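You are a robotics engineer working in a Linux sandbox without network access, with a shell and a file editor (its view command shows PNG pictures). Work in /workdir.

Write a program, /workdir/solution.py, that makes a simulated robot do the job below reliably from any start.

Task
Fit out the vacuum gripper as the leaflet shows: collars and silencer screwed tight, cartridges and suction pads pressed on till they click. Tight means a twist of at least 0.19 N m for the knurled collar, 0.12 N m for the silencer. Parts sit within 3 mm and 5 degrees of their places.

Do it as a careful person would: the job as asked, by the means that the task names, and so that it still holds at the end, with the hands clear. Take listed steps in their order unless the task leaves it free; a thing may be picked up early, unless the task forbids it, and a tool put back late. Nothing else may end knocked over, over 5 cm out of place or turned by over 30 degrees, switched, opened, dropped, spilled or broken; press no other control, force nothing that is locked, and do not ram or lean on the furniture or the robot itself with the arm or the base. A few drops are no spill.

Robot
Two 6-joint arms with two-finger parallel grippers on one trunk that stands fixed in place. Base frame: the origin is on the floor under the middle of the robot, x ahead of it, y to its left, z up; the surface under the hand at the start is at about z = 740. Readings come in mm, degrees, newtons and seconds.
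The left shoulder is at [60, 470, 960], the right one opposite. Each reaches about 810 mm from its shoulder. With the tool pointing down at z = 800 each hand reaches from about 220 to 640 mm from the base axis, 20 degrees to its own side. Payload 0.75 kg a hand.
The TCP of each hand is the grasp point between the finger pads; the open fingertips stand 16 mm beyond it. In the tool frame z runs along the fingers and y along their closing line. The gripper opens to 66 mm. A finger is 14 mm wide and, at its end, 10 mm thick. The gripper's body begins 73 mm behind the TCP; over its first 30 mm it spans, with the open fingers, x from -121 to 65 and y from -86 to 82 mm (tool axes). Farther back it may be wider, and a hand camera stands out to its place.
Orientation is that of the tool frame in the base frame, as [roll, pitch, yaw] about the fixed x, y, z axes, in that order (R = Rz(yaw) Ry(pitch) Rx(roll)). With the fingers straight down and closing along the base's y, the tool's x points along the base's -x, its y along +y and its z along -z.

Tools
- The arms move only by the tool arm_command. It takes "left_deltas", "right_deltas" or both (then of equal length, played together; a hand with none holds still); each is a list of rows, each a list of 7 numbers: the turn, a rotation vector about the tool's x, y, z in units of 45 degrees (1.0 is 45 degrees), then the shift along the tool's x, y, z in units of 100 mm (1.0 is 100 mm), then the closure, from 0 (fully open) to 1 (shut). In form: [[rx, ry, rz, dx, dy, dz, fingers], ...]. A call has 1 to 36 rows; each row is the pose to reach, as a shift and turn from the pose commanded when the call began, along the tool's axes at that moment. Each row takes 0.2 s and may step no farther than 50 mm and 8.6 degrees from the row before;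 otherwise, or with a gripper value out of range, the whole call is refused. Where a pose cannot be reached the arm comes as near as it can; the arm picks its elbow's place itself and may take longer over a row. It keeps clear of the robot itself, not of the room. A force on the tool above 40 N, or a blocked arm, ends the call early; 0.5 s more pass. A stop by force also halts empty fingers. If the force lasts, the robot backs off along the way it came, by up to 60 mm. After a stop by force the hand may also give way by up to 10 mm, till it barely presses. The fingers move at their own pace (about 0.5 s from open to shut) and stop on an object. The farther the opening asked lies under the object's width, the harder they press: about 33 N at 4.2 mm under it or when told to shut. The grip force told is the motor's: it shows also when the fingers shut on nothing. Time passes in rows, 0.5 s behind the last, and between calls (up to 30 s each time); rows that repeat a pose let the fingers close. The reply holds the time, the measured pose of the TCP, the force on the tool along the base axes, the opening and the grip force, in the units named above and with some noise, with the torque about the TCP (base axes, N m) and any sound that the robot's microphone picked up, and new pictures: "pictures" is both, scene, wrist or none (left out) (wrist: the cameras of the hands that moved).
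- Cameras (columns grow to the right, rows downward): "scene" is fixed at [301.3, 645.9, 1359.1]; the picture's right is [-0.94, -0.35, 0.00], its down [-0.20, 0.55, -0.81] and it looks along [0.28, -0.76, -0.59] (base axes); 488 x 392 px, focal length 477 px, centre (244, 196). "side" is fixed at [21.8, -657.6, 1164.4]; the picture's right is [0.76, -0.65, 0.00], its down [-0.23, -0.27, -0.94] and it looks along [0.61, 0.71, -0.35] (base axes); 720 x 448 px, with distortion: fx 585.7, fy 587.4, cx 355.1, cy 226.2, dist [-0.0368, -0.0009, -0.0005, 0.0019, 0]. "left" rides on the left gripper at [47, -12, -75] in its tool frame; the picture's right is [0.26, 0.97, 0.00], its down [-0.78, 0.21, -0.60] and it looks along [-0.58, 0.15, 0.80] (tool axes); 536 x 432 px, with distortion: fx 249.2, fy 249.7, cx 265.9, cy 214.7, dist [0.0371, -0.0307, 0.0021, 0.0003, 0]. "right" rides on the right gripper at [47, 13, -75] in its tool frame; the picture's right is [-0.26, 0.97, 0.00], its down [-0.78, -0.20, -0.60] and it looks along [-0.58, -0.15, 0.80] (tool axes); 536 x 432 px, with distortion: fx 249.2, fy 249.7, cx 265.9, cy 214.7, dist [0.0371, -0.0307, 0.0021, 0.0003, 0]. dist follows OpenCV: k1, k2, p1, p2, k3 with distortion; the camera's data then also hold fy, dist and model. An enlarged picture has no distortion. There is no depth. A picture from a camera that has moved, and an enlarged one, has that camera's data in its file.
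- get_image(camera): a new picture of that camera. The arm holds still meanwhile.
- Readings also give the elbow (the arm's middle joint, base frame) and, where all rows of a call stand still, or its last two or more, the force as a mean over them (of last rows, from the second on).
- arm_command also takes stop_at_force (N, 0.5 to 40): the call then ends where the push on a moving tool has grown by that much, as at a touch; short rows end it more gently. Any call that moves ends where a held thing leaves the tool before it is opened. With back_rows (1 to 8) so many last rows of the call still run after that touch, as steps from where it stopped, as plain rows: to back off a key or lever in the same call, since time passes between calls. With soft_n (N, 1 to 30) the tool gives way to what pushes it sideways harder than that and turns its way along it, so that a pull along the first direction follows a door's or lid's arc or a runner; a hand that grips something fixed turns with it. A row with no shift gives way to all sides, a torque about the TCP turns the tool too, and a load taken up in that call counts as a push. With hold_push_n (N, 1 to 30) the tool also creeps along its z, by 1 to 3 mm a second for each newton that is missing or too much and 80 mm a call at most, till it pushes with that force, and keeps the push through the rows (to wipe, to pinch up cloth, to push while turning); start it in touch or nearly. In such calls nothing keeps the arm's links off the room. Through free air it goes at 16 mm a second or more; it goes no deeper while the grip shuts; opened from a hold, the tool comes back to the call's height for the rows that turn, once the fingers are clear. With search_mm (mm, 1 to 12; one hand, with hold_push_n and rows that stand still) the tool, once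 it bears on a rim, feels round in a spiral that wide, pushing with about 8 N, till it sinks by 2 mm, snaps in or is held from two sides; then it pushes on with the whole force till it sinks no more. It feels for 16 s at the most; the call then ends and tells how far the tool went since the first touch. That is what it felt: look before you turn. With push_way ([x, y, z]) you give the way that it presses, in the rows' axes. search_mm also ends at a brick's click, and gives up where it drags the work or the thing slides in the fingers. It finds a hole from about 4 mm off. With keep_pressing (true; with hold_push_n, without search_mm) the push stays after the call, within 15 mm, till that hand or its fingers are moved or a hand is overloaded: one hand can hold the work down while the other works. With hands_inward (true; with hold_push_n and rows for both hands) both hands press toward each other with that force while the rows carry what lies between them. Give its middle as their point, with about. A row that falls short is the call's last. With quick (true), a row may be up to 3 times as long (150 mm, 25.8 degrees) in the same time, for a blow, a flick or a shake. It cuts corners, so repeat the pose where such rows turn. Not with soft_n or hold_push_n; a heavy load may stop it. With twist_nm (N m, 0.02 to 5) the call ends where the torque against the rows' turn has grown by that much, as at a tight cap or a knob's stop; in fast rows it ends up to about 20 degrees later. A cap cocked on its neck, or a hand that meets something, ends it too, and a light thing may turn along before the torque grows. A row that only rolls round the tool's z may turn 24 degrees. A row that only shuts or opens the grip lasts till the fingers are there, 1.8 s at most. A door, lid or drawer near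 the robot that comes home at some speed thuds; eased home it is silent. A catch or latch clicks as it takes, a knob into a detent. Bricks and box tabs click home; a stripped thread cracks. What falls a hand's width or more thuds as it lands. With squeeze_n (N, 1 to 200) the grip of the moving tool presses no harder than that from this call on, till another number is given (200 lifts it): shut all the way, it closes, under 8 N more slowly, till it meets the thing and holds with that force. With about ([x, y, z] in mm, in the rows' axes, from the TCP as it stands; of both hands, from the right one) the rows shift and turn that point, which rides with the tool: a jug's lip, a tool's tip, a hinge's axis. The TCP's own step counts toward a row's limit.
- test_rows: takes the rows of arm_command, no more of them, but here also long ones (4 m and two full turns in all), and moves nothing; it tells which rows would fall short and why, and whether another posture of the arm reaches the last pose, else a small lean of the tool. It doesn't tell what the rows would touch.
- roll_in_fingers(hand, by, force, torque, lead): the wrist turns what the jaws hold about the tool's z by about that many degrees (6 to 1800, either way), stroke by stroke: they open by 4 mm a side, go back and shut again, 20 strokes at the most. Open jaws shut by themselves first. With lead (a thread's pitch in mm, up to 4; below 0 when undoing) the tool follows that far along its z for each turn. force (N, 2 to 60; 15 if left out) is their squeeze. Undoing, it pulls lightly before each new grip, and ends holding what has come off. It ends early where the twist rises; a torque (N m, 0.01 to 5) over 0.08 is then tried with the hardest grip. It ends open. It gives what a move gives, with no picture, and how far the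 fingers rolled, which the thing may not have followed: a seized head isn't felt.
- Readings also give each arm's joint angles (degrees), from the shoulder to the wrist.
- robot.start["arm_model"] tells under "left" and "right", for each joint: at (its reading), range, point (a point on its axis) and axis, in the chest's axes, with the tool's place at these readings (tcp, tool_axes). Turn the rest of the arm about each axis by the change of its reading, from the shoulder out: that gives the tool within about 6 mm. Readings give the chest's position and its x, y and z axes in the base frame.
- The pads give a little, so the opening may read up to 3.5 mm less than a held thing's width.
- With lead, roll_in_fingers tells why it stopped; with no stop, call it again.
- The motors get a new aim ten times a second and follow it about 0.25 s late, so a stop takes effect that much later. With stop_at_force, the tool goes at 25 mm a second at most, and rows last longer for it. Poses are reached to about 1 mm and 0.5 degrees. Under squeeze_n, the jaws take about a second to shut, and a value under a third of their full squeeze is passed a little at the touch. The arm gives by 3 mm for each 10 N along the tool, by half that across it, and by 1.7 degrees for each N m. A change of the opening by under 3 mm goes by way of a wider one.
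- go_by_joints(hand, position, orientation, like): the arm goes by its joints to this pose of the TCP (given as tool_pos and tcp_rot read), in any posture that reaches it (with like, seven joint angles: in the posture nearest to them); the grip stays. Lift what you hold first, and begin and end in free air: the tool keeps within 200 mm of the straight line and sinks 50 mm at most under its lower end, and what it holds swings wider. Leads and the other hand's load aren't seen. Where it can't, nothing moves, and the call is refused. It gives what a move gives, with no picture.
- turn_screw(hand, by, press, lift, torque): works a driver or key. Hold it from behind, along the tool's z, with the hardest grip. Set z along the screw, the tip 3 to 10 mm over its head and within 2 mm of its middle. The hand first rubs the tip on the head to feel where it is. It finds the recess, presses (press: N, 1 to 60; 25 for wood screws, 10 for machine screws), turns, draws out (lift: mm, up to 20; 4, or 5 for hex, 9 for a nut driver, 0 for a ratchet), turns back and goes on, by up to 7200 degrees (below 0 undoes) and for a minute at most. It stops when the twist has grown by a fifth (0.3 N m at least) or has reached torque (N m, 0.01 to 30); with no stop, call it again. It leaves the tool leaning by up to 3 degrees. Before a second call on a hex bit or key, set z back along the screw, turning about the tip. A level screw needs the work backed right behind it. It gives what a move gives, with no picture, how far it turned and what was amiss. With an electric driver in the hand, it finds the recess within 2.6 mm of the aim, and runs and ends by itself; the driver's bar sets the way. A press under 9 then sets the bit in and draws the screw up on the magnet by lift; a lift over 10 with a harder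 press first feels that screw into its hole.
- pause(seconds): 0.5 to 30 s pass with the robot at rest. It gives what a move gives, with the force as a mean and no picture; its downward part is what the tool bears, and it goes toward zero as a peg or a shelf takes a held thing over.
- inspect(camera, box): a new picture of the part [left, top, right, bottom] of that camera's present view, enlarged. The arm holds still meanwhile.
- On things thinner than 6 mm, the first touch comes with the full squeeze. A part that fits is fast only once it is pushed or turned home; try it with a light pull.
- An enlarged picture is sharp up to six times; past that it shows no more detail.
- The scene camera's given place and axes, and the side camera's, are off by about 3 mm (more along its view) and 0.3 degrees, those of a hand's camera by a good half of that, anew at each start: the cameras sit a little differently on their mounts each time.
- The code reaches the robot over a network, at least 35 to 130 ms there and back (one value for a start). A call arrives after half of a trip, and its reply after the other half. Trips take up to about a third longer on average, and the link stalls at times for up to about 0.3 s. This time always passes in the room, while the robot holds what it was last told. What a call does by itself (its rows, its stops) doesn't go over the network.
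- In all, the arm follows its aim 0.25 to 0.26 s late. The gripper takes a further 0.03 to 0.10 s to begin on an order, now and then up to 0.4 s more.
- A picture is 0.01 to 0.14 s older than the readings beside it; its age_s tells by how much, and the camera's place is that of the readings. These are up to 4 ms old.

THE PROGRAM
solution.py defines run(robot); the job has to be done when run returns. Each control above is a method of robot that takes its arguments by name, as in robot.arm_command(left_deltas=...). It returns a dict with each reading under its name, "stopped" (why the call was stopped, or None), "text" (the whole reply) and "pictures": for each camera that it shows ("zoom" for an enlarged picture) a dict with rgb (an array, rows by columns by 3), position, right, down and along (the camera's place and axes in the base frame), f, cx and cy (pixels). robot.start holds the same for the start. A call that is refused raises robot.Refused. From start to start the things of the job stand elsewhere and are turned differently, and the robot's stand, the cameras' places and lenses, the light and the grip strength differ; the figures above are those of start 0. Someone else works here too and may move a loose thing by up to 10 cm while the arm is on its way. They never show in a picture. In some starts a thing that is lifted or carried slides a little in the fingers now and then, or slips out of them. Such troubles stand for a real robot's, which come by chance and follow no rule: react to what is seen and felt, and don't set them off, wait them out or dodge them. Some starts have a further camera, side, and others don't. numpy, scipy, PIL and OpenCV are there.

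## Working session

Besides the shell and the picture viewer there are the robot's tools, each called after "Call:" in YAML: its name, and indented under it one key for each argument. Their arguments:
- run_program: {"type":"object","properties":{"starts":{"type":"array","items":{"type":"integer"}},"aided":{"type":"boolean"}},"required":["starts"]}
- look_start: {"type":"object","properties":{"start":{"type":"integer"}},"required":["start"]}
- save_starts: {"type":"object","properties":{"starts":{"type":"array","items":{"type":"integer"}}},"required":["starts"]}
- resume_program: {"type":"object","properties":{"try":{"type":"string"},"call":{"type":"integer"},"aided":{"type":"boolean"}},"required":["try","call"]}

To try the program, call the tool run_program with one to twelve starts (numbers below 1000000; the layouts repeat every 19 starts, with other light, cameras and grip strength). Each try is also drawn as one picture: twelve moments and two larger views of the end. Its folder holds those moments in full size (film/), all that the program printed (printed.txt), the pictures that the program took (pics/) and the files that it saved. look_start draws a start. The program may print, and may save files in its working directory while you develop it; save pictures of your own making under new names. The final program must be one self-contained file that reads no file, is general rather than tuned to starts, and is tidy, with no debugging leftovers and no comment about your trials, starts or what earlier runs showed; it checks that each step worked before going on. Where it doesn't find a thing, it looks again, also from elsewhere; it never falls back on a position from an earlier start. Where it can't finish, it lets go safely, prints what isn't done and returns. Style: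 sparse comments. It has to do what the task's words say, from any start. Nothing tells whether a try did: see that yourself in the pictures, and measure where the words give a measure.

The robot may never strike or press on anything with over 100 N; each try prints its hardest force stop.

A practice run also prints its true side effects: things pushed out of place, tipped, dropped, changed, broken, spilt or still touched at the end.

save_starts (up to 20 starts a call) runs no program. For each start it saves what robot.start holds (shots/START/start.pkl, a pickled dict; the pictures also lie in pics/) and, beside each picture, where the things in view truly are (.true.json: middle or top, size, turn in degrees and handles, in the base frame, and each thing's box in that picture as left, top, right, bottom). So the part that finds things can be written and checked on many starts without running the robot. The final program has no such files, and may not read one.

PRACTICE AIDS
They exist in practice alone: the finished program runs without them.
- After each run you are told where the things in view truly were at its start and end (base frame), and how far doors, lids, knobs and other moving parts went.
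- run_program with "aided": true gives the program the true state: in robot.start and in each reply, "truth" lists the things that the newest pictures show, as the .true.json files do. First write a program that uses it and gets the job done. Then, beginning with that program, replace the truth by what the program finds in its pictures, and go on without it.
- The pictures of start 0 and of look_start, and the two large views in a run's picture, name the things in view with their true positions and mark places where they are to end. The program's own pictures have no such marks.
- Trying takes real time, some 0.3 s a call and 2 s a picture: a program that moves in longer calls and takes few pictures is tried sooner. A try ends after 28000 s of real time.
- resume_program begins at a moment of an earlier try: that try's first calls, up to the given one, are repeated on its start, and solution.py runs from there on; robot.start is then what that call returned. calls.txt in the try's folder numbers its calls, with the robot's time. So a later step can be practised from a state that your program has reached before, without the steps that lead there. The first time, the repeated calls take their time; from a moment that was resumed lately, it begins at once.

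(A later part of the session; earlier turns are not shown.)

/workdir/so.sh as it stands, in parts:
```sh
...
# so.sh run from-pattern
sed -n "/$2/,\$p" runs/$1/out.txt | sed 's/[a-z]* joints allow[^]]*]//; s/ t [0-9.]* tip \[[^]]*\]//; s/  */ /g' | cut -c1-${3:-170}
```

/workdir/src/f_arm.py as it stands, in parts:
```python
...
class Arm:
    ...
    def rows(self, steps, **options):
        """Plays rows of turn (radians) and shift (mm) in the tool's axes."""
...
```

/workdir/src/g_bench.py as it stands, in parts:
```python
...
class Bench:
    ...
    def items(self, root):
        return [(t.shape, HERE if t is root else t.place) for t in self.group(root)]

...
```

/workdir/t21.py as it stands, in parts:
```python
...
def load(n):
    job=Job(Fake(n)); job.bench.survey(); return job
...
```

Call:
run_program:
  starts: [0,1,2,3,4,6,7,9,12,15]
  aided: true

```text
start 0: the program ran to its end; ended at 1917 s after 1231 calls; force stops 0; side effects: none; picture: runs/013_start0/film.png
truly, at the start (base frame, mm): spacer sleeve middle [654.0, 229.0, 765.0], turned 86.0 degrees; spacer sleeve middle [649.0, 169.0, 765.0], turned 86.0 degrees; spacer sleeve middle [598.0, 233.0, 765.0], turned 86.0 degrees; spacer sleeve middle [594.0, 173.0, 765.0], turned 86.0 degrees; knurled collar middle [542.0, 237.0, 760.0], turned 86.0 degrees; large suction pad middle [536.0, -201.0, 772.0], turned 79.0 degrees; knurled collar middle [538.0, 177.0, 760.0], turned 86.0 degrees; large suction pad middle [450.0, -257.0, 772.0], turned 79.0 degrees; knurled collar middle [486.0, 241.0, 760.0], turned 86.0 degrees; small suction pad middle [522.0, -272.0, 772.0], turned 79.0 degrees; knurled collar middle [482.0, 181.0, 760.0], turned 86.0 degrees; small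 suction pad middle [464.0, -186.0, 772.0], turned 79.0 degrees; silencer middle [612.0, -253.0, 784.0], turned 79.0 degrees; ejector cartridge middle [621.0, -206.0, 771.0], turned 79.0 degrees; filter cartridge middle [602.0, -300.0, 768.0], turned 79.0 degrees; pad board middle [533.0, -237.0, 753.0], turned -101.0 degrees
truly, at the end (base frame, mm): spacer sleeve middle [560.0, -68.0, 815.0], turned 64.0 degrees; spacer sleeve middle [460.0, -67.0, 815.0], turned 70.0 degrees; spacer sleeve middle [560.0, 108.0, 815.0], turned 74.0 degrees; spacer sleeve middle [460.0, 108.0, 815.0], turned 97.0 degrees; knurled collar middle [560.0, -68.0, 832.0], turned 0.0 degrees; large suction pad middle [459.0, 108.0, 858.0], turned 155.0 degrees; knurled collar middle [460.0, -68.0, 832.0], turned 65.0 degrees; large suction pad middle [560.0, 108.0, 858.0], turned 161.0 degrees; knurled collar middle [460.0, 108.0, 832.0], turned 60.0 degrees; small suction pad middle [460.0, -68.0, 858.0], turned 100.0 degrees; knurled collar middle [560.0, 108.0, 832.0], turned 154.0 degrees; small suction pad middle [560.0, -68.0, 858.0], turned 81.0 degrees; silencer middle [510.0, 20.0, 822.0], turned 104.0 degrees; ejector cartridge middle [510.0, 64.0, 809.0], turned 120.0 degrees; filter cartridge middle [510.0, -24.0, 806.0], turned 105.0 degrees; brown mailer front wall middle [405.0, -670.0, 741.0], turned to 0.0 degrees (shut 90.0, open 0.0)
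truly, parts that move: brown mailer front wall turns from 90 (shut) to 0 (open) degrees: 0 at the start, 0 to 0 on the way, 0 at the end

start 1: the program ran to its end; ended at 248 s after 132 calls; force stops 0; side effects: none; picture: runs/013_start1/film.png
truly, at the start (base frame, mm): spacer sleeve middle [592.0, 151.0, 765.0], turned 58.0 degrees; spacer sleeve middle [560.0, 100.0, 765.0], turned 58.0 degrees; spacer sleeve middle [544.0, 180.0, 765.0], turned 58.0 degrees; spacer sleeve middle [512.0, 129.0, 765.0], turned 58.0 degrees; knurled collar middle [497.0, 210.0, 760.0], turned 58.0 degrees; large suction pad middle [494.0, -101.0, 772.0], turned 100.0 degrees; knurled collar middle [465.0, 159.0, 760.0], turned 58.0 degrees; large suction pad middle [434.0, -185.0, 772.0], turned 100.0 degrees; knurled collar middle [449.0, 240.0, 760.0], turned 58.0 degrees; small suction pad middle [507.0, -172.0, 772.0], turned 100.0 degrees; knurled collar middle [417.0, 189.0, 760.0], turned 58.0 degrees; small suction pad middle [421.0, -114.0, 772.0], turned 100.0 degrees; silencer middle [583.0, -122.0, 784.0], turned 100.0 degrees; ejector cartridge middle [575.0, -75.0, 771.0], turned 100.0 degrees; filter cartridge middle [591.0, -169.0, 768.0], turned 100.0 degrees; pad board middle [504.0, -136.0, 753.0], turned -80.0 degrees
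truly, at the end (base frame, mm): spacer sleeve middle [592.0, 151.0, 765.0], turned 58.0 degrees; spacer sleeve middle [560.0, 100.0, 765.0], turned 58.0 degrees; spacer sleeve middle [544.0, 180.0, 765.0], turned 58.0 degrees; spacer sleeve middle [512.0, 129.0, 765.0], turned 58.0 degrees; knurled collar middle [497.0, 210.0, 760.0], turned 58.0 degrees; large suction pad middle [494.0, -101.0, 772.0], turned 100.0 degrees; knurled collar middle [465.0, 159.0, 760.0], turned 58.0 degrees; large suction pad middle [434.0, -185.0, 772.0], turned 100.0 degrees; knurled collar middle [449.0, 240.0, 760.0], turned 58.0 degrees; small suction pad middle [507.0, -172.0, 772.0], turned 100.0 degrees; knurled collar middle [417.0, 189.0, 760.0], turned 58.0 degrees; small suction pad middle [421.0, -114.0, 772.0], turned 100.0 degrees; silencer middle [410.0, 20.0, 822.0], turned 126.0 degrees; ejector cartridge middle [410.0, 64.0, 814.0], turned 144.0 degrees; filter cartridge middle [591.0, -169.0, 768.0], turned 100.0 degrees; brown mailer front wall middle [305.0, -670.0, 741.0], turned to 0.0 degrees (shut 90.0, open 0.0)
truly, parts that move: brown mailer front wall turns from 90 (shut) to 0 (open) degrees: 0 at the start, 0 to 0 on the way, 0 at the end
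ir: np.linalg.norm(pair[0].shoulder - pair[1].pose[:3, 3]))
                      ^^^^^^^^^^^^^^^^^^^^^^^^^^^^^^^^^^^^^^^^^^^^^^^^^^^^^^^^^^^^^^^^^^^^^^^^
ValueError: min() iterable argument is empty

start 2: the program ran to its end; ended at 1567 s after 962 calls; force stops 0; side effects: none; picture: runs/013_start2/film.png
truly, at the start (base frame, mm): spacer sleeve middle [633.0, 230.0, 765.0], turned 69.0 degrees; spacer sleeve middle [612.0, 174.0, 765.0], turned 69.0 degrees; spacer sleeve middle [581.0, 250.0, 765.0], turned 69.0 degrees; spacer sleeve middle [560.0, 194.0, 765.0], turned 69.0 degrees; knurled collar middle [529.0, 270.0, 760.0], turned 69.0 degrees; large suction pad middle [567.0, -156.0, 772.0], turned 101.0 degrees; knurled collar middle [507.0, 214.0, 760.0], turned 69.0 degrees; large suction pad middle [508.0, -241.0, 772.0], turned 101.0 degrees; knurled collar middle [476.0, 290.0, 760.0], turned 69.0 degrees; small suction pad middle [581.0, -226.0, 772.0], turned 101.0 degrees; knurled collar middle [455.0, 234.0, 760.0], turned 69.0 degrees; small suction pad middle [494.0, -170.0, 772.0], turned 101.0 degrees; silencer middle [656.0, -174.0, 784.0], turned 101.0 degrees; ejector cartridge middle [647.0, -127.0, 771.0], turned 101.0 degrees; filter cartridge middle [666.0, -221.0, 768.0], turned 101.0 degrees; brown mailer front wall middle [405.0, -670.0, 741.0], turned to 0.0 degrees (shut 90.0, open 0.0)
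truly, at the end (base frame, mm): spacer sleeve middle [559.0, -68.0, 815.0], turned 31.0 degrees; spacer sleeve middle [460.0, -68.0, 815.0], turned 52.0 degrees; spacer sleeve middle [459.0, 108.0, 815.0], turned 50.0 degrees; spacer sleeve middle [559.0, 108.0, 815.0], turned 62.0 degrees; knurled collar middle [560.0, -68.0, 832.0], turned -81.0 degrees; large suction pad middle [563.0, 106.0, 894.0], turned 156.0 degrees; knurled collar middle [460.0, -68.0, 832.0], turned 32.0 degrees; large suction pad middle [560.0, 108.0, 858.0], turned -175.0 degrees; knurled collar middle [460.0, 108.0, 832.0], turned 24.0 degrees; small suction pad middle [581.0, -226.0, 772.0], turned 102.0 degrees; knurled collar middle [560.0, 108.0, 832.0], turned 53.0 degrees; small suction pad middle [494.0, -170.0, 772.0], turned 101.0 degrees; silencer middle [510.0, 20.0, 822.0], turned 125.0 degrees; ejector cartridge middle [510.0, 64.0, 809.0], turned 124.0 degrees; filter cartridge middle [510.0, -24.0, 806.0], turned 123.0 degrees; brown mailer front wall middle [405.0, -670.0, 741.0], turned to 0.0 degrees (shut 90.0, open 0.0)
truly, parts that move: brown mailer front wall turns from 90 (shut) to 0 (open) degrees: 0 at the start, 0 to 0 on the way, 0 at the end
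ir: np.linalg.norm(pair[0].shoulder - pair[1].pose[:3, 3]))
                      ^^^^^^^^^^^^^^^^^^^^^^^^^^^^^^^^^^^^^^^^^^^^^^^^^^^^^^^^^^^^^^^^^^^^^^^^
ValueError: min() iterable argument is empty

start 3: the program ran to its end; ended at 106 s after 51 calls; force stops 0; side effects: none; picture: runs/013_start3/film.png
truly, at the start (base frame, mm): spacer sleeve middle [584.0, 284.0, 765.0], turned 89.0 degrees; spacer sleeve middle [583.0, 224.0, 765.0], turned 89.0 degrees; spacer sleeve middle [528.0, 284.0, 765.0], turned 89.0 degrees; spacer sleeve middle [527.0, 224.0, 765.0], turned 89.0 degrees; knurled collar middle [472.0, 285.0, 760.0], turned 89.0 degrees; large suction pad middle [607.0, -165.0, 772.0], turned 59.0 degrees; knurled collar middle [471.0, 225.0, 760.0], turned 89.0 degrees; large suction pad middle [506.0, -189.0, 772.0], turned 59.0 degrees; knurled collar middle [416.0, 285.0, 760.0], turned 89.0 degrees; small suction pad middle [569.0, -227.0, 772.0], turned 59.0 degrees; knurled collar middle [415.0, 225.0, 760.0], turned 89.0 degrees; small suction pad middle [543.0, -127.0, 772.0], turned 59.0 degrees; silencer middle [660.0, -239.0, 784.0], turned 59.0 degrees; ejector cartridge middle [685.0, -198.0, 771.0], turned 59.0 degrees; filter cartridge middle [635.0, -280.0, 768.0], turned 59.0 degrees; brown mailer front wall middle [406.0, -670.0, 741.0], turned to 0.0 degrees (shut 90.0, open 0.0)
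truly, at the end (base frame, mm): spacer sleeve middle [584.0, 284.0, 765.0], turned 89.0 degrees; spacer sleeve middle [583.0, 224.0, 765.0], turned 89.0 degrees; spacer sleeve middle [528.0, 284.0, 765.0], turned 89.0 degrees; spacer sleeve middle [527.0, 224.0, 765.0], turned 89.0 degrees; knurled collar middle [472.0, 285.0, 760.0], turned 89.0 degrees; large suction pad middle [607.0, -165.0, 772.0], turned 59.0 degrees; knurled collar middle [471.0, 225.0, 760.0], turned 89.0 degrees; large suction pad middle [506.0, -189.0, 772.0], turned 59.0 degrees; knurled collar middle [416.0, 285.0, 760.0], turned 89.0 degrees; small suction pad middle [569.0, -227.0, 772.0], turned 59.0 degrees; knurled collar middle [415.0, 225.0, 760.0], turned 89.0 degrees; small suction pad middle [543.0, -127.0, 772.0], turned 59.0 degrees; silencer middle [510.0, 20.0, 827.0], turned 83.0 degrees; ejector cartridge middle [685.0, -198.0, 771.0], turned 59.0 degrees; filter cartridge middle [635.0, -280.0, 768.0], turned 59.0 degrees; brown mailer front wall middle [406.0, -670.0, 741.0], turned to 0.0 degrees (shut 90.0, open 0.0)
truly, parts that move: brown mailer front wall turns from 90 (shut) to 0 (open) degrees: 0 at the start, 0 to 0 on the way, 0 at the end
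ir: np.linalg.norm(pair[0].shoulder - pair[1].pose[:3, 3]))
                      ^^^^^^^^^^^^^^^^^^^^^^^^^^^^^^^^^^^^^^^^^^^^^^^^^^^^^^^^^^^^^^^^^^^^^^^^
ValueError: min() iterable argument is empty

start 4: the program ran to its end; ended at 264 s after 168 calls; force stops 0; side effects: none; picture: runs/013_start4/film.png
truly, at the start (base frame, mm): spacer sleeve middle [460.0, 163.0, 765.0], turned 94.0 degrees; spacer sleeve middle [464.0, 103.0, 765.0], turned 94.0 degrees; spacer sleeve middle [405.0, 159.0, 765.0], turned 94.0 degrees; spacer sleeve middle [409.0, 99.0, 765.0], turned 94.0 degrees; knurled collar middle [349.0, 155.0, 760.0], turned 94.0 degrees; large suction pad middle [435.0, -283.0, 772.0], turned 80.0 degrees; knurled collar middle [353.0, 95.0, 760.0], turned 94.0 degrees; large suction pad middle [350.0, -340.0, 772.0], turned 80.0 degrees; knurled collar middle [293.0, 151.0, 760.0], turned 94.0 degrees; small suction pad middle [423.0, -353.0, 772.0], turned 80.0 degrees; knurled collar middle [297.0, 91.0, 760.0], turned 94.0 degrees; small suction pad middle [362.0, -270.0, 772.0], turned 80.0 degrees; silencer middle [512.0, -333.0, 784.0], turned 80.0 degrees; ejector cartridge middle [520.0, -286.0, 771.0], turned 80.0 degrees; filter cartridge middle [503.0, -380.0, 768.0], turned 80.0 degrees; sleeve board middle [379.0, 127.0, 750.0], turned -86.0 degrees
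truly, at the end (base frame, mm): spacer sleeve middle [460.0, 163.0, 765.0], turned 94.0 degrees; spacer sleeve middle [464.0, 103.0, 765.0], turned 94.0 degrees; spacer sleeve middle [405.0, 159.0, 765.0], turned 94.0 degrees; spacer sleeve middle [409.0, 99.0, 765.0], turned 94.0 degrees; knurled collar middle [349.0, 155.0, 760.0], turned 94.0 degrees; large suction pad middle [435.0, -283.0, 772.0], turned 80.0 degrees; knurled collar middle [353.0, 95.0, 760.0], turned 94.0 degrees; large suction pad middle [350.0, -340.0, 772.0], turned 80.0 degrees; knurled collar middle [293.0, 151.0, 760.0], turned 94.0 degrees; small suction pad middle [423.0, -353.0, 772.0], turned 80.0 degrees; knurled collar middle [297.0, 91.0, 760.0], turned 94.0 degrees; small suction pad middle [362.0, -270.0, 772.0], turned 80.0 degrees; silencer middle [410.0, -80.0, 822.0], turned 99.0 degrees; ejector cartridge middle [410.0, -36.0, 809.0], turned 110.0 degrees; filter cartridge middle [411.0, -123.0, 811.0], turned 137.0 degrees; brown mailer left front ear middle [307.0, -665.0, 741.0], turned to -0.0 degrees (shut 90.0, open 0.0)
truly, parts that move: brown mailer left front ear turns from 90 (shut) to 0 (open) degrees: -0 at the start, -0 to -0 on the way, -0 at the end
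ir: np.linalg.norm(pair[0].shoulder - pair[1].pose[:3, 3]))
                      ^^^^^^^^^^^^^^^^^^^^^^^^^^^^^^^^^^^^^^^^^^^^^^^^^^^^^^^^^^^^^^^^^^^^^^^^
ValueError: min() iterable argument is empty

start 6: the program ran to its end; ended at 1763 s after 1102 calls; force stops 0; side effects: none; picture: runs/013_start6/film.png
truly, at the start (base frame, mm): spacer sleeve middle [661.0, 219.0, 765.0], turned 73.0 degrees; spacer sleeve middle [644.0, 162.0, 765.0], turned 73.0 degrees; spacer sleeve middle [608.0, 235.0, 765.0], turned 73.0 degrees; spacer sleeve middle [590.0, 178.0, 765.0], turned 73.0 degrees; knurled collar middle [554.0, 251.0, 760.0], turned 73.0 degrees; large suction pad middle [506.0, -214.0, 772.0], turned 75.0 degrees; knurled collar middle [537.0, 194.0, 760.0], turned 73.0 degrees; large suction pad middle [416.0, -263.0, 772.0], turned 75.0 degrees; knurled collar middle [500.0, 267.0, 760.0], turned 73.0 degrees; small suction pad middle [487.0, -283.0, 772.0], turned 75.0 degrees; knurled collar middle [483.0, 210.0, 760.0], turned 73.0 degrees; small suction pad middle [435.0, -194.0, 772.0], turned 75.0 degrees; silencer middle [578.0, -271.0, 784.0], turned 75.0 degrees; ejector cartridge middle [590.0, -224.0, 771.0], turned 75.0 degrees; filter cartridge middle [565.0, -317.0, 768.0], turned 75.0 degrees; pad board middle [501.0, -249.0, 753.0], turned -105.0 degrees
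truly, at the end (base frame, mm): spacer sleeve middle [560.0, -68.0, 815.0], turned 15.0 degrees; spacer sleeve middle [460.0, -67.0, 815.0], turned 71.0 degrees; spacer sleeve middle [560.0, 108.0, 815.0], turned 60.0 degrees; spacer sleeve middle [459.0, 108.0, 815.0], turned 55.0 degrees; knurled collar middle [560.0, -68.0, 832.0], turned -23.0 degrees; large suction pad middle [460.0, 108.0, 858.0], turned 135.0 degrees; knurled collar middle [460.0, -68.0, 832.0], turned 63.0 degrees; large suction pad middle [561.0, 108.0, 858.0], turned 176.0 degrees; knurled collar middle [460.0, 108.0, 832.0], turned 46.0 degrees; small suction pad middle [460.0, -68.0, 858.0], turned 96.0 degrees; knurled collar middle [560.0, 108.0, 832.0], turned 59.0 degrees; small suction pad middle [562.0, -67.0, 858.0], turned 76.0 degrees; silencer middle [510.0, 20.0, 822.0], turned 91.0 degrees; ejector cartridge middle [510.0, 64.0, 809.0], turned 143.0 degrees; filter cartridge middle [510.0, -24.0, 806.0], turned 102.0 degrees; brown mailer front wall middle [406.0, -670.0, 741.0], turned to 0.0 degrees (shut 90.0, open 0.0)
truly, parts that move: brown mailer front wall turns from 90 (shut) to 0 (open) degrees: 0 at the start, 0 to 0 on the way, 0 at the end

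start 7: the program ran to its end; ended at 1334 s after 824 calls; force stops 0; side effects: none; picture: runs/013_start7/film.png
truly, at the start (base frame, mm): spacer sleeve middle [515.0, 130.0, 765.0], turned 61.0 degrees; spacer sleeve middle [486.0, 78.0, 765.0], turned 61.0 degrees; spacer sleeve middle [466.0, 157.0, 765.0], turned 61.0 degrees; spacer sleeve middle [437.0, 105.0, 765.0], turned 61.0 degrees; knurled collar middle [417.0, 184.0, 760.0], turned 61.0 degrees; large suction pad middle [429.0, -185.0, 772.0], turned 107.0 degrees; knurled collar middle [388.0, 132.0, 760.0], turned 61.0 degrees; large suction pad middle [379.0, -276.0, 772.0], turned 107.0 degrees; knurled collar middle [368.0, 212.0, 760.0], turned 61.0 degrees; small suction pad middle [450.0, -254.0, 772.0], turned 107.0 degrees; knurled collar middle [339.0, 159.0, 760.0], turned 61.0 degrees; small suction pad middle [358.0, -207.0, 772.0], turned 107.0 degrees; silencer middle [519.0, -195.0, 784.0], turned 107.0 degrees; ejector cartridge middle [505.0, -149.0, 771.0], turned 107.0 degrees; filter cartridge middle [534.0, -241.0, 768.0], turned 107.0 degrees; sleeve board middle [427.0, 145.0, 750.0], turned -119.0 degrees
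truly, at the end (base frame, mm): spacer sleeve middle [310.0, 59.0, 815.0], turned 40.0 degrees; spacer sleeve middle [310.0, -118.0, 815.0], turned 94.0 degrees; spacer sleeve middle [410.0, 58.0, 815.0], turned 49.0 degrees; spacer sleeve middle [410.0, -118.0, 815.0], turned 60.0 degrees; knurled collar middle [410.0, -118.0, 832.0], turned -34.0 degrees; large suction pad middle [414.0, 59.0, 896.0], turned 113.0 degrees; knurled collar middle [310.0, -118.0, 832.0], turned 33.0 degrees; large suction pad middle [411.0, 59.0, 860.0], turned 133.0 degrees; knurled collar middle [310.0, 58.0, 832.0], turned 22.0 degrees; small suction pad middle [450.0, -253.0, 772.0], turned 107.0 degrees; knurled collar middle [410.0, 58.0, 832.0], turned 50.0 degrees; small suction pad middle [359.0, -206.0, 772.0], turned 107.0 degrees; silencer middle [360.0, -30.0, 822.0], turned 124.0 degrees; ejector cartridge middle [360.0, 14.0, 809.0], turned 130.0 degrees; filter cartridge middle [360.0, -74.0, 806.0], turned 144.0 degrees; brown mailer front wall middle [256.0, -720.0, 741.0], turned to 0.0 degrees (shut 90.0, open 0.0)
truly, parts that move: brown mailer front wall turns from 90 (shut) to 0 (open) degrees: 0 at the start, 0 to 0 on the way, 0 at the end
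ir: np.linalg.norm(pair[0].shoulder - pair[1].pose[:3, 3]))
                      ^^^^^^^^^^^^^^^^^^^^^^^^^^^^^^^^^^^^^^^^^^^^^^^^^^^^^^^^^^^^^^^^^^^^^^^^
ValueError: min() iterable argument is empty

start 9: the program ran to its end; ended at 1683 s after 1052 calls; force stops 0; side effects: vac silencer on the floor; picture: runs/013_start9/film.png
truly, at the start (base frame, mm): spacer sleeve middle [586.0, 256.0, 765.0], turned 80.0 degrees; spacer sleeve middle [576.0, 197.0, 765.0], turned 80.0 degrees; spacer sleeve middle [531.0, 266.0, 765.0], turned 80.0 degrees; spacer sleeve middle [521.0, 207.0, 765.0], turned 80.0 degrees; knurled collar middle [476.0, 276.0, 760.0], turned 80.0 degrees; large suction pad middle [533.0, -161.0, 772.0], turned 77.0 degrees; knurled collar middle [466.0, 217.0, 760.0], turned 80.0 degrees; large suction pad middle [445.0, -215.0, 772.0], turned 77.0 degrees; knurled collar middle [421.0, 286.0, 760.0], turned 80.0 degrees; small suction pad middle [517.0, -231.0, 772.0], turned 77.0 degrees; knurled collar middle [411.0, 226.0, 760.0], turned 80.0 degrees; small suction pad middle [461.0, -145.0, 772.0], turned 77.0 degrees; silencer middle [607.0, -215.0, 784.0], turned 77.0 degrees; ejector cartridge middle [618.0, -168.0, 771.0], turned 77.0 degrees; filter cartridge middle [596.0, -262.0, 768.0], turned 77.0 degrees; pad board middle [529.0, -197.0, 753.0], turned -103.0 degrees
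truly, at the end (base frame, mm): spacer sleeve middle [560.0, -68.0, 815.0], turned 82.0 degrees; spacer sleeve middle [461.0, -68.0, 815.0], turned 59.0 degrees; spacer sleeve middle [460.0, 108.0, 815.0], turned 71.0 degrees; spacer sleeve middle [560.0, 108.0, 815.0], turned 75.0 degrees; knurled collar middle [560.0, -68.0, 832.0], turned 6.0 degrees; large suction pad middle [460.0, 108.0, 858.0], turned 123.0 degrees; knurled collar middle [460.0, -68.0, 832.0], turned 34.0 degrees; large suction pad middle [561.0, 107.0, 858.0], turned 156.0 degrees; knurled collar middle [460.0, 108.0, 832.0], turned 59.0 degrees; small suction pad middle [460.0, -68.0, 858.0], turned 94.0 degrees; knurled collar middle [560.0, 108.0, 832.0], turned 66.0 degrees; small suction pad middle [561.0, -68.0, 858.0], turned 76.0 degrees; ejector cartridge middle [510.0, 64.0, 809.0], turned 123.0 degrees; filter cartridge middle [510.0, -24.0, 806.0], turned 101.0 degrees; brown mailer front wall middle [405.0, -670.0, 741.0], turned to 0.0 degrees (shut 90.0, open 0.0); brown mailer left front ear middle [407.0, -565.0, 741.0], turned to -0.0 degrees (shut 90.0, open 0.0)
truly, parts that move: brown mailer front wall turns from 90 (shut) to 0 (open) degrees: 0 at the start, 0 to 0 on the way, 0 at the end; brown mailer left outer wall turns from 90 (shut) to 0 (open) degrees: -0 at the start, -0 to -0 on the way, -0 at the end; brown mailer left inner wall turns from 90 (shut) to 0 (open) degrees: -0 at the start, -0 to -0 on the way, -0 at the end; brown mailer left front ear turns from 90 (shut) to 0 (open) degrees: -0 at the start, -0 to -0 on the way, -0 at the end; brown mailer left wall top turns from 90 (shut) to 0 (open) degrees: -0 at the start, -0 to -0 on the way, -0 at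 the end

start 12: the program ran to its end; ended at 1468 s after 956 calls; force stops 0; side effects: none; picture: runs/013_start12/film.png
truly, at the start (base frame, mm): spacer sleeve middle [546.0, 281.0, 765.0], turned 69.0 degrees; spacer sleeve middle [525.0, 225.0, 765.0], turned 69.0 degrees; spacer sleeve middle [493.0, 301.0, 765.0], turned 69.0 degrees; spacer sleeve middle [472.0, 244.0, 765.0], turned 69.0 degrees; knurled collar middle [441.0, 320.0, 760.0], turned 69.0 degrees; large suction pad middle [514.0, -95.0, 772.0], turned 67.0 degrees; knurled collar middle [420.0, 264.0, 760.0], turned 69.0 degrees; large suction pad middle [418.0, -133.0, 772.0], turned 67.0 degrees; knurled collar middle [388.0, 340.0, 760.0], turned 69.0 degrees; small suction pad middle [486.0, -162.0, 772.0], turned 67.0 degrees; knurled collar middle [367.0, 284.0, 760.0], turned 69.0 degrees; small suction pad middle [445.0, -67.0, 772.0], turned 67.0 degrees; silencer middle [577.0, -161.0, 784.0], turned 67.0 degrees; ejector cartridge middle [596.0, -116.0, 771.0], turned 67.0 degrees; filter cartridge middle [559.0, -205.0, 768.0], turned 67.0 degrees; sleeve board middle [457.0, 282.0, 750.0], turned -111.0 degrees
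truly, at the end (base frame, mm): spacer sleeve middle [360.0, 208.0, 815.0], turned 50.0 degrees; spacer sleeve middle [460.0, 208.0, 815.0], turned 64.0 degrees; spacer sleeve middle [460.0, 32.0, 815.0], turned 68.0 degrees; spacer sleeve middle [360.0, 32.0, 815.0], turned 126.0 degrees; knurled collar middle [360.0, 208.0, 832.0], turned 23.0 degrees; large suction pad middle [360.0, 209.0, 858.0], turned 128.0 degrees; knurled collar middle [360.0, 32.0, 832.0], turned 92.0 degrees; large suction pad middle [460.0, 208.0, 858.0], turned 128.0 degrees; knurled collar middle [460.0, 208.0, 832.0], turned 54.0 degrees; small suction pad middle [360.0, 32.0, 858.0], turned 90.0 degrees; knurled collar middle [460.0, 32.0, 832.0], turned -40.0 degrees; small suction pad middle [460.0, 32.0, 858.0], turned 72.0 degrees; silencer middle [410.0, 120.0, 822.0], turned 96.0 degrees; ejector cartridge middle [410.0, 164.0, 809.0], turned 87.0 degrees; filter cartridge middle [410.0, 76.0, 806.0], turned 96.0 degrees; brown mailer right front ear middle [307.0, -675.0, 741.0], turned to -0.0 degrees (shut 90.0, open 0.0)
truly, parts that move: brown mailer right front ear turns from 90 (shut) to 0 (open) degrees: -0 at the start, -0 to -0 on the way, -0 at the end

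start 15: the program ran to its end; ended at 1336 s after 859 calls; force stops 0; side effects: none; picture: runs/013_start15/film.png
truly, at the start (base frame, mm): spacer sleeve middle [455.0, 96.0, 765.0], turned 92.0 degrees; spacer sleeve middle [457.0, 36.0, 765.0], turned 92.0 degrees; spacer sleeve middle [399.0, 94.0, 765.0], turned 92.0 degrees; spacer sleeve middle [401.0, 34.0, 765.0], turned 92.0 degrees; knurled collar middle [343.0, 92.0, 760.0], turned 92.0 degrees; large suction pad middle [417.0, -293.0, 772.0], turned 112.0 degrees; knurled collar middle [345.0, 32.0, 760.0], turned 92.0 degrees; large suction pad middle [376.0, -388.0, 772.0], turned 112.0 degrees; knurled collar middle [287.0, 90.0, 760.0], turned 92.0 degrees; small suction pad middle [445.0, -360.0, 772.0], turned 112.0 degrees; knurled collar middle [289.0, 30.0, 760.0], turned 92.0 degrees; small suction pad middle [349.0, -321.0, 772.0], turned 112.0 degrees; silencer middle [509.0, -295.0, 784.0], turned 112.0 degrees; ejector cartridge middle [491.0, -250.0, 771.0], turned 112.0 degrees; filter cartridge middle [527.0, -339.0, 768.0], turned 112.0 degrees; sleeve board middle [372.0, 63.0, 750.0], turned -88.0 degrees
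truly, at the end (base frame, mm): spacer sleeve middle [310.0, -218.0, 815.0], turned 80.0 degrees; spacer sleeve middle [410.0, -218.0, 815.0], turned 89.0 degrees; spacer sleeve middle [310.0, -41.0, 815.0], turned 76.0 degrees; spacer sleeve middle [410.0, -42.0, 815.0], turned 74.0 degrees; knurled collar middle [310.0, -218.0, 832.0], turned 42.0 degrees; large suction pad middle [310.0, -42.0, 858.0], turned 105.0 degrees; knurled collar middle [310.0, -42.0, 832.0], turned 40.0 degrees; large suction pad middle [410.0, -42.0, 858.0], turned 148.0 degrees; knurled collar middle [410.0, -218.0, 832.0], turned 35.0 degrees; small suction pad middle [310.0, -218.0, 860.0], turned 142.0 degrees; knurled collar middle [410.0, -42.0, 832.0], turned 47.0 degrees; small suction pad middle [410.0, -218.0, 858.0], turned 120.0 degrees; silencer middle [360.0, -130.0, 822.0], turned 144.0 degrees; ejector cartridge middle [360.0, -86.0, 810.0], turned 137.0 degrees; filter cartridge middle [360.0, -174.0, 807.0], turned 166.0 degrees; brown mailer left front ear middle [257.0, -715.0, 741.0], turned to -0.0 degrees (shut 90.0, open 0.0)
truly, parts that move: brown mailer left front ear turns from 90 (shut) to 0 (open) degrees: -0 at the start, -0 to -0 on the way, -0 at the end
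ir: np.linalg.norm(pair[0].shoulder - pair[1].pose[:3, 3]))
                      ^^^^^^^^^^^^^^^^^^^^^^^^^^^^^^^^^^^^^^^^^^^^^^^^^^^^^^^^^^^^^^^^^^^^^^^^
ValueError: min() iterable argument is empty
```

```bash
cd /workdir; for s in 0 1 2 3 4 6 7 9 12 15; do echo "--- $s"; grep -E 'TROUBLE|boards moved|added|done False|^#[0-9]+ t[0-9]+ \[\(' runs/013_start$s/out.txt | sed 's/; the commanded pose is now the measured one//' | cut -c1-210 | head -14; done
```

```text
--- 0
#81 t157 TROUBLE the fingers did not close on the silencer ['tighten', 'screw']
#85 t165 [([510.0, 20.0, 824.0], 0)]
#105 t206 TROUBLE stopped in row 19 (left hand): the held thing left the tool ['tighten', 'screw', 'roll', 'rows']
#110 t217 [([510.0, 20.0, 822.0], 0)]
#799 t1252 TROUBLE stopped in row 11 (right hand): the held thing left the tool ['tighten', 'screw', 'roll', 'rows']
#803 t1259 [([560.0, -68.0, 836.0], 0), ([537.0, 177.0, 760.0], 0), ([460.0, 108.0, 832.0], 0), ([560.0, 108.0, 832.0], 0)]
#815 t1283 TROUBLE the fingers did not close on the collar ['tighten', 'screw']
#820 t1295 [([560.0, -68.0, 836.0], 0), ([537.0, 177.0, 760.0], 0), ([460.0, 108.0, 832.0], 0), ([560.0, 108.0, 832.0], 0)]
#864 t1380 TROUBLE stopped in row 5 (right hand): the held thing left the tool ['tighten', 'screw', 'roll', 'rows']
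#869 t1390 [([560.0, -68.0, 832.0], 0), ([537.0, 177.0, 760.0], 0), ([460.0, 108.0, 832.0], 0), ([560.0, 108.0, 832.0], 0)]
#869 t1390 done False
--- 1
#128 t239 TROUBLE stopped in row 3 (right hand): it sank and bears again, or is held from two sides ['carry', 'insert', 'seek', 'rows']
#132 t248 [([410.0, 64.0, 814.0], 1)]
--- 2
#911 t1478 TROUBLE stopped in row 3 (left hand): it sank and bears again, or is held from two sides ['carry', 'insert', 'seek', 'rows']
#915 t1485 [([567.0, -155.0, 772.0], 0), ([560.0, 108.0, 865.0], 2)]
#958 t1560 TROUBLE the left hand met something ['carry', 'insert', 'lower']
#962 t1567 [([563.0, 106.0, 894.0], 0), ([560.0, 108.0, 858.0], 0)]
--- 3
#46 t96 TROUBLE stopped in row 3 (right hand): it sank and bears again, or is held from two sides ['carry', 'insert', 'seek', 'rows']
#51 t106 [([510.0, 20.0, 827.0], 0)]
--- 4
#164 t257 TROUBLE stopped in row 3 (right hand): it sank and bears again, or is held from two sides ['carry', 'insert', 'seek', 'rows']
#168 t264 [([411.0, -123.0, 811.0], 3)]
--- 6
#766 t1234 TROUBLE stopped in row 8 (left hand): the held thing left the tool ['carry', 'insert', 'bring', 'travel', 'drive', 'rows']
#770 t1240 [([560.0, -68.0, 832.0], 0), ([533.0, 234.0, 760.0], 0), ([460.0, 108.0, 832.0], 0), ([560.0, 108.0, 832.0], 0)]
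#770 t1240 added [533. 234. 760.]
#772 t1248 TROUBLE the collar is not where it was ['carry', 'see']
#775 t1254 [([560.0, -68.0, 832.0], 0), ([561.0, 185.0, 760.0], 0), ([460.0, 108.0, 832.0], 0), ([560.0, 108.0, 832.0], 0)]
#776 t1254 boards moved [array([  0.2,   0.2, 178.9]), array([-0.7,  1.9,  0.2])]
#776 t1254 added [561. 185. 760.]
--- 7
#791 t1282 TROUBLE stopped in row 3 (right hand): it sank and bears again, or is held from two sides ['carry', 'insert', 'seek', 'rows']
#796 t1292 [([430.0, -184.0, 772.0], 0), ([410.0, 59.0, 864.0], 4)]
#820 t1325 TROUBLE the right hand met something ['carry', 'insert', 'lower']
#824 t1334 [([414.0, 59.0, 896.0], 5), ([411.0, 59.0, 860.0], 5)]
--- 9
#64 t129 TROUBLE the fingers did not close on the silencer ['tighten', 'screw']
#68 t137 [([266.0, 211.0, 10.0], 91)]
#72 t147 TROUBLE the silencer is not where it was ['tighten', 'screw', 'see']
#75 t155 [([266.0, 211.0, 10.0], 91)]
#76 t155 boards moved [array([ 0.1, -0.5,  0.2]), array([-1.1,  0.7, -0.2])]
#80 t174 TROUBLE the silencer is not where it was ['tighten', 'screw', 'see']
#83 t181 [([266.0, 211.0, 10.0], 91)]
#84 t181 boards moved [array([ 0.1, -0.7,  0.3]), array([-1.1,  0.7, -0.3])]
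#84 t181 done False
--- 12
--- 15
#855 t1330 TROUBLE stopped in row 3 (right hand): it sank and bears again, or is held from two sides ['carry', 'insert', 'seek', 'rows']
#859 t1335 [([310.0, -218.0, 860.0], 1), ([410.0, -218.0, 858.0], 1)]
```

```bash
cd /workdir && cat > sl.py <<'E'
import pickle,sys,numpy as np
np.set_printoptions(precision=1,suppress=True,linewidth=220)
run,a,b,kind=sys.argv[1],int(sys.argv[2]),int(sys.argv[3]),sys.argv[4]
m,L,_,_=pickle.load(open(f'runs/{run}/log.pkl','rb'))
for n,name,k,r in L:
    if a<=n<=b and name=='arm_command':
        h='left' if 'left_deltas' in k else 'right'; rows=np.array(k[h+'_deltas']); p=np.array(r[h+'_tool_pos'])
        T=[t for t in r.get('truth') or [] if 'centre' in t and kind in t['name']]
        t=min(T,key=lambda t:np.linalg.norm(t['centre']-p)) if T else None
        print(n,h[0],len(rows),(rows[-1,:6]*[45,45,45,100,100,100]).round(),'c%.2f'%rows[-1,6],*['%s=%s'%(a[:5],b) for a,b in k.items() if 'deltas' not in a and a!='push_way'],p.round(),'F',np.array(r[h+'_wrist_force']).round(),'o',r[h+'_opening'],'g%.0f'%r[h+'_finger_force'],t and (np.array(t['centre']).astype(int).tolist(),int(t['yaw']),t['tilt']),r.get('heard') or '',(r.get('stopped') or '')[-25:])
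E
sed -n '/SCREW/,/TROUBLE/p' runs/013_start9/out.txt | head -12 | cut -c1-150; python3 sl.py 013_start9 44 64 silencer
```

```text
#50 t100 SCREW left
#52 t108  look 0.72 n805 [ 0.6  0.4 -0.4] [-0.2  0.1 -0.2] silencer 0.59 frame 0.72 sleeve board 0.88 pad board 0.66
#54 t111  look 0.70 n586 [-0.5 -0.3 -0. ] [-0.1 -0.  -0.1] silencer 0.61 frame 0.70 sleeve board 0.81 pad board 0.66
#58 t116   lower 3 calls [-0.9 -0.7  2.6] F 1.4
#60 t122   roll -140..140 {'twist_nm': 0.068}  tw -0.01 o 18.8 18.7 F -0.6
#62 t126 !! thud, thud None
#63 t127   lower 1 calls [ 0.4 -0.4  1. ] F -0.4
#64 t129 TROUBLE the fingers did not close on the silencer ['tighten', 'screw']
#68 t137 SCREW left
#70 t145  look 0.69 n826 [ 0.3  0.6 -0.1] [ 0.1  0.1 -0. ] silencer 0.04 frame 0.72 sleeve board 0.89 pad board 0.67
#72 t147  look 0.65 n575 [-0.4 -0.6 -0.1] [-0.  -0.1 -0. ] silencer 0.07 frame 0.71 sleeve board 0.81 pad board 0.63
#72 t147 TROUBLE the silencer is not where it was ['tighten', 'screw', 'see']
44 r 2 [0. 0. 0. 1. 0. 2.] c1.00 [507.  14. 838.] F [2. 1. 6.] o 18.5 g29 ([510, 20, 827], 100, 0)  
45 r 2 [0. 0. 0. 1. 0. 2.] c1.00 [507.  14. 838.] F [ 2.  2. 10.] o 18.5 g29 ([510, 20, 827], 100, 0)  
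46 r 2 [ 0.  0.  0. -4. -0. -9.] c1.00 [507.  14. 838.] F [-2. -3. -6.] o 18.5 g30 ([510, 20, 827], 100, 0)  
47 r 1 [0. 0. 0. 0. 0. 0.] c0.48 [507.  13. 837.] F [-3. -4. -1.] o 33.6 g0 ([510, 20, 827], 100, 0)  
48 r 6 [  0.  -2.  -0. -30.  -0. -62.] c0.48 [507.  12. 890.] F [ 2.  2. -3.] o 33.6 g0 ([510, 20, 827], 100, 0)  
49 r 1 [0. 0. 0. 0. 0. 0.] c0.48 pictu=wrist [507.  12. 890.] F [ 1.  2. -4.] o 33.6 g0 ([510, 20, 827], 100, 0)  
50 r 34 [  26.   17.  104.  604. -199. -452.] c0.48 [ 185. -681. 1045.] F [ 2. -3.  1.] o 33.6 g0 ([510, 20, 827], 100, 0)  
51 l 32 [  20.   -8.  104.  464. -596.   86.] c0.48 [499.  15. 917.] F [-4.  4.  1.] o 33.8 g0 ([510, 20, 827], 100, 0)  
52 l 1 [0. 0. 0. 0. 0. 0.] c0.48 pictu=wrist [501.  16. 914.] F [-10.   9.  -2.] o 33.8 g0 ([510, 20, 827], 100, 0)  
53 l 4 [-2.  1.  0.  7.  8. 33.] c0.48 [506.  20. 880.] F [ 0. -1.  2.] o 33.8 g0 ([510, 20, 827], 100, 0)  
54 l 1 [0. 0. 0. 0. 0. 0.] c0.48 pictu=wrist [506.  20. 880.] F [ 2. -2.  1.] o 33.8 g0 ([510, 20, 827], 100, 0)  
55 l 6 [  -0.   -0. -136.   -0.   -0.   -0.] c0.48 [505.  22. 879.] F [ 3. -2.  2.] o 33.8 g0 ([510, 20, 827], 100, 0)  
56 l 2 [ 0.  0.  0.  0.  1. 12.] c0.48 [507.  19. 871.] F [-4.  3.  2.] o 33.8 g0 ([510, 20, 827], 100, 0)  
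57 l 2 [ 0.  0.  0. -0.  1.  8.] c0.48 [507.  19. 863.] F [-3.  3.  1.] o 33.8 g0 ([510, 20, 827], 100, 0)  
58 l 2 [ 0.  0.  0. -0.  1.  2.] c0.48 [507.  19. 857.] F [ 5. -5.  1.] o 33.8 g0 ([510, 20, 827], 100, 0)  
59 l 1 [0. 0. 0. 0. 0. 0.] c1.00 squee=18 [505.  19. 855.] F [-8. 10. -1.] o 18.8 g15 ([509, 19, 830], 103, 7)  
60 l 19 [  0.   0. 280.   0.   0.   0.] c1.00 twist=0.068 [506.  19. 856.] F [-9.  9. -1.] o 18.7 g15 ([510, 19, 833], -178, 7)  
61 l 1 [0. 0. 0. 0. 0. 0.] c0.52 [506.  19. 855.] F [-7.  7. -1.] o 31.9 g0 ([510, 23, 829], -178, 14)  
62 l 13 [  -0.   -0. -280.   -0.   -0.   -0.] c0.52 [506.  19. 856.] F [-2.  2.  0.] o 31.9 g0 ([262, 214, 19], -162, 113) thud, thud 
63 l 2 [ 0.  0.  0.  1. -1. -2.] c0.52 [507.  18. 859.] F [-10.   9.  -0.] o 31.9 g0 ([266, 211, 10], -165, 91)  
64 l 1 [0. 0. 0. 0. 0. 0.] c1.00 squee=18 [507.  18. 860.] F [-9. 10. -0.] o 0.0 g0 ([266, 211, 10], -165, 91)  
```

```bash
cd /workdir && cat > t24.py <<'E'
import pickle,sys,glob,numpy as np
for run in sorted(glob.glob('runs/01[23]_*')):
    m,L,_,_=pickle.load(open(f'{run}/log.pkl','rb'))
    out=[]
    for n,name,k,r in L:
        if name=='arm_command' and (k.get('squeeze_n')==18 or 0<k.get('twist_nm',9)<.1):
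            t=[t for t in r['truth'] if 'silencer' in t['name']]
            h='left' if 'left_deltas' in k else 'right'
            if t: t=t[0]; out.append('%s(%d %d %d y%d t%d o%.1f)'%('C' if 'squeeze_n' in k else 'R',*t['centre'],t['yaw'],t['tilt'],r[h+'_opening']))
    print(run[5:],' '.join(out[:6]))
E
python3 t24.py; python3 sl.py 013_start0 76 81 silencer;  python3 sl.py 013_start0 100 106 silencer; python3 sl.py 013_start0 790 799 collar
```

```text
012_start0 
012_start5 C(510 20 827 y108 t0 o19.4) R(510 20 825 y-173 t0 o19.3) C(510 20 825 y-173 t0 o20.0) R(510 20 824 y-109 t0 o19.6) C(510 20 824 y-109 t0 o20.5) R(510 20 823 y-46 t0 o20.0)
012_start7 C(360 -30 827 y133 t0 o18.9) R(360 -30 826 y-146 t0 o18.9) C(360 -30 826 y-146 t0 o18.8) R(360 -30 824 y-65 t0 o18.8) C(360 -30 824 y-64 t0 o18.7) R(360 -30 823 y16 t0 o18.7)
013_start0 C(510 20 827 y104 t0 o19.1) R(510 20 825 y-177 t0 o19.2) C(510 20 825 y-176 t0 o19.3) R(510 20 824 y-104 t0 o19.0) C(510 20 824 y-95 t0 o0.0) C(510 20 824 y-95 t0 o19.4)
013_start1 C(410 20 827 y121 t0 o18.9) R(410 20 825 y-160 t0 o18.9) C(410 20 825 y-160 t0 o19.0) R(410 20 824 y-77 t0 o19.0) C(410 20 824 y-77 t0 o18.5) R(410 20 823 y4 t0 o18.5)
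013_start12 C(410 120 827 y95 t0 o19.1) R(410 120 825 y175 t0 o19.1) C(410 120 825 y176 t0 o18.7) R(410 120 824 y-104 t0 o18.7) C(410 120 824 y-103 t0 o18.6) R(410 120 823 y-22 t0 o18.6)
013_start15 C(360 -130 827 y139 t0 o18.9) R(360 -130 825 y-140 t0 o18.9) C(360 -130 825 y-140 t0 o19.0) R(360 -130 824 y-60 t0 o19.0) C(360 -130 824 y-59 t0 o18.6) R(360 -130 823 y23 t0 o19.0)
013_start2 C(510 20 827 y123 t0 o20.0) R(510 20 825 y-175 t0 o19.5) C(510 20 825 y-175 t0 o19.1) R(510 20 824 y-103 t0 o19.3) C(510 20 824 y-103 t0 o19.3) R(510 20 823 y-20 t0 o19.3)
013_start3 
013_start4 C(410 -80 827 y110 t1 o18.9) R(410 -80 825 y-169 t0 o18.9) C(410 -80 825 y-169 t0 o19.0) R(410 -80 824 y-88 t0 o19.0) C(410 -80 824 y-87 t0 o18.7) R(410 -80 823 y-7 t0 o18.7)
013_start6 C(510 21 827 y101 t0 o19.7) R(510 20 825 y171 t0 o19.7) C(510 20 825 y172 t0 o19.7) R(510 20 824 y-109 t0 o19.5) C(510 20 824 y-108 t0 o19.3) R(510 20 823 y-38 t0 o19.3)
013_start7 C(360 -30 827 y135 t0 o18.8) R(360 -30 826 y-145 t0 o18.8) C(360 -30 826 y-145 t0 o18.7) R(360 -30 824 y-64 t0 o18.7) C(360 -30 824 y-64 t0 o18.7) R(360 -30 823 y17 t0 o18.7)
013_start9 C(509 19 830 y103 t7 o18.8) R(510 19 833 y-178 t7 o18.7) C(266 211 10 y-165 t91 o0.0)
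76 l 2 [ 0.  0.  0.  2. -2. -3.] c0.52 [511.  26. 864.] F [-8.  8.  1.] o 32.0 g0 ([510, 20, 824], -104, 0)  
77 l 2 [ 0.  0.  0. -3.  2.  5.] c0.52 [507.  30. 847.] F [ 9. -8. -2.] o 32.0 g0 ([510, 20, 824], -104, 0)  
78 l 2 [ 0.  0.  0.  3. -2. -5.] c0.52 [512.  28. 866.] F [-8.  8. -1.] o 32.0 g0 ([510, 20, 824], -104, 0)  
79 l 2 [ 0.  0.  0. -3.  3.  6.] c0.52 [507.  33. 841.] F [ 11. -12.  -2.] o 32.0 g0 ([510, 20, 824], -104, 0)  
80 l 2 [ 0.  0.  0.  4. -3. -7.] c0.52 [511.  29. 862.] F [-7.  7. -1.] o 32.0 g0 ([510, 20, 824], -104, 0)  
81 l 1 [0. 0. 0. 0. 0. 0.] c1.00 squee=18 [506.  22. 867.] F [-7.  5.  1.] o 0.0 g0 ([510, 20, 824], -95, 0)  
100 l 13 [  -0.   -0. -280.   -0.   -0.   -0.] c0.52 [509.  26. 854.] F [-8.  7. -1.] o 32.2 g0 ([510, 20, 823], -13, 0)  
101 l 2 [ 0.  0.  0. -1. -1. -0.] c0.52 [506.  27. 851.] F [ 5. -6.  0.] o 32.2 g0 ([510, 20, 823], -13, 0)  
102 l 2 [ 0.  0.  0. -1. -1. -2.] c0.52 [507.  28. 849.] F [ 6. -7. -0.] o 32.2 g0 ([510, 20, 823], -13, 0)  
103 l 2 [ 0.  0.  0.  1. -2. -3.] c0.52 [507.  29. 856.] F [-6.  6. -1.] o 32.2 g0 ([510, 20, 823], -13, 0)  
104 l 1 [0. 0. 0. 0. 0. 0.] c1.00 squee=18 [508.  28. 858.] F [-3.  3.  0.] o 19.0 g16 ([510, 20, 823], -13, 0)  
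105 l 19 [  0.   0. 280.   0.   0.   0.] c1.00 twist=0.068 [515.  32. 867.] F [-7.  7. -0.] o 0.0 g26 ([510, 20, 822], 119, 0)  e is now the measured one
106 l 1 [0. 0. 0. 0. 0. 0.] c0.55 [514.  32. 866.] F [ 4. -5.  0.] o 30.0 g0 ([510, 20, 822], 119, 0)  
790 r 2 [0. 0. 0. 1. 0. 1.] c0.44 [558. -64. 861.] F [-7. -5.  1.] o 36.5 g0 ([560, -68, 838], -76, 0)  
791 r 1 [0. 0. 0. 0. 0. 0.] c1.00 squee=9 [561. -67. 857.] F [-2. -2. -1.] o 23.8 g6 ([560, -68, 838], -73, 0)  
792 r 19 [  0.   0. 280.   0.   0.   0.] c1.00 twist=0.11200000000000002 [557. -66. 854.] F [7. 5. 5.] o 23.3 g10 ([560, -68, 836], 14, 0)  
793 r 1 [0. 0. 0. 0. 0. 0.] c0.44 [558. -66. 861.] F [-10.  -8.  -0.] o 37.7 g0 ([560, -68, 836], 14, 0)  
794 r 13 [  -0.   -0. -280.   -0.   -0.   -0.] c0.44 [558. -66. 856.] F [-8. -6. -0.] o 37.7 g0 ([560, -68, 836], 14, 0)  
795 r 2 [ 0.  0.  0. -1.  2.  2.] c0.44 [556. -68. 844.] F [11. 10. -1.] o 37.7 g0 ([560, -68, 836], 14, 0)  
796 r 2 [ 0.  0.  0.  1. -0. -3.] c0.44 [558. -67. 848.] F [-2. -2. -1.] o 37.7 g0 ([560, -68, 836], 14, 0)  
797 r 2 [ 0.  0.  0.  0. -1. -2.] c0.44 [556. -68. 850.] F [-3. -2. -1.] o 37.7 g0 ([560, -68, 836], 14, 0)  
798 r 1 [0. 0. 0. 0. 0. 0.] c1.00 squee=9 [553. -66. 848.] F [3. 4. 1.] o 24.5 g6 ([560, -68, 836], 17, 0)  
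799 r 19 [  0.   0. 280.   0.   0.   0.] c1.00 twist=0.11200000000000002 [560. -67. 861.] F [-2. -2. -1.] o 12.1 g0 ([560, -68, 836], -116, 0)  e is now the measured one
```

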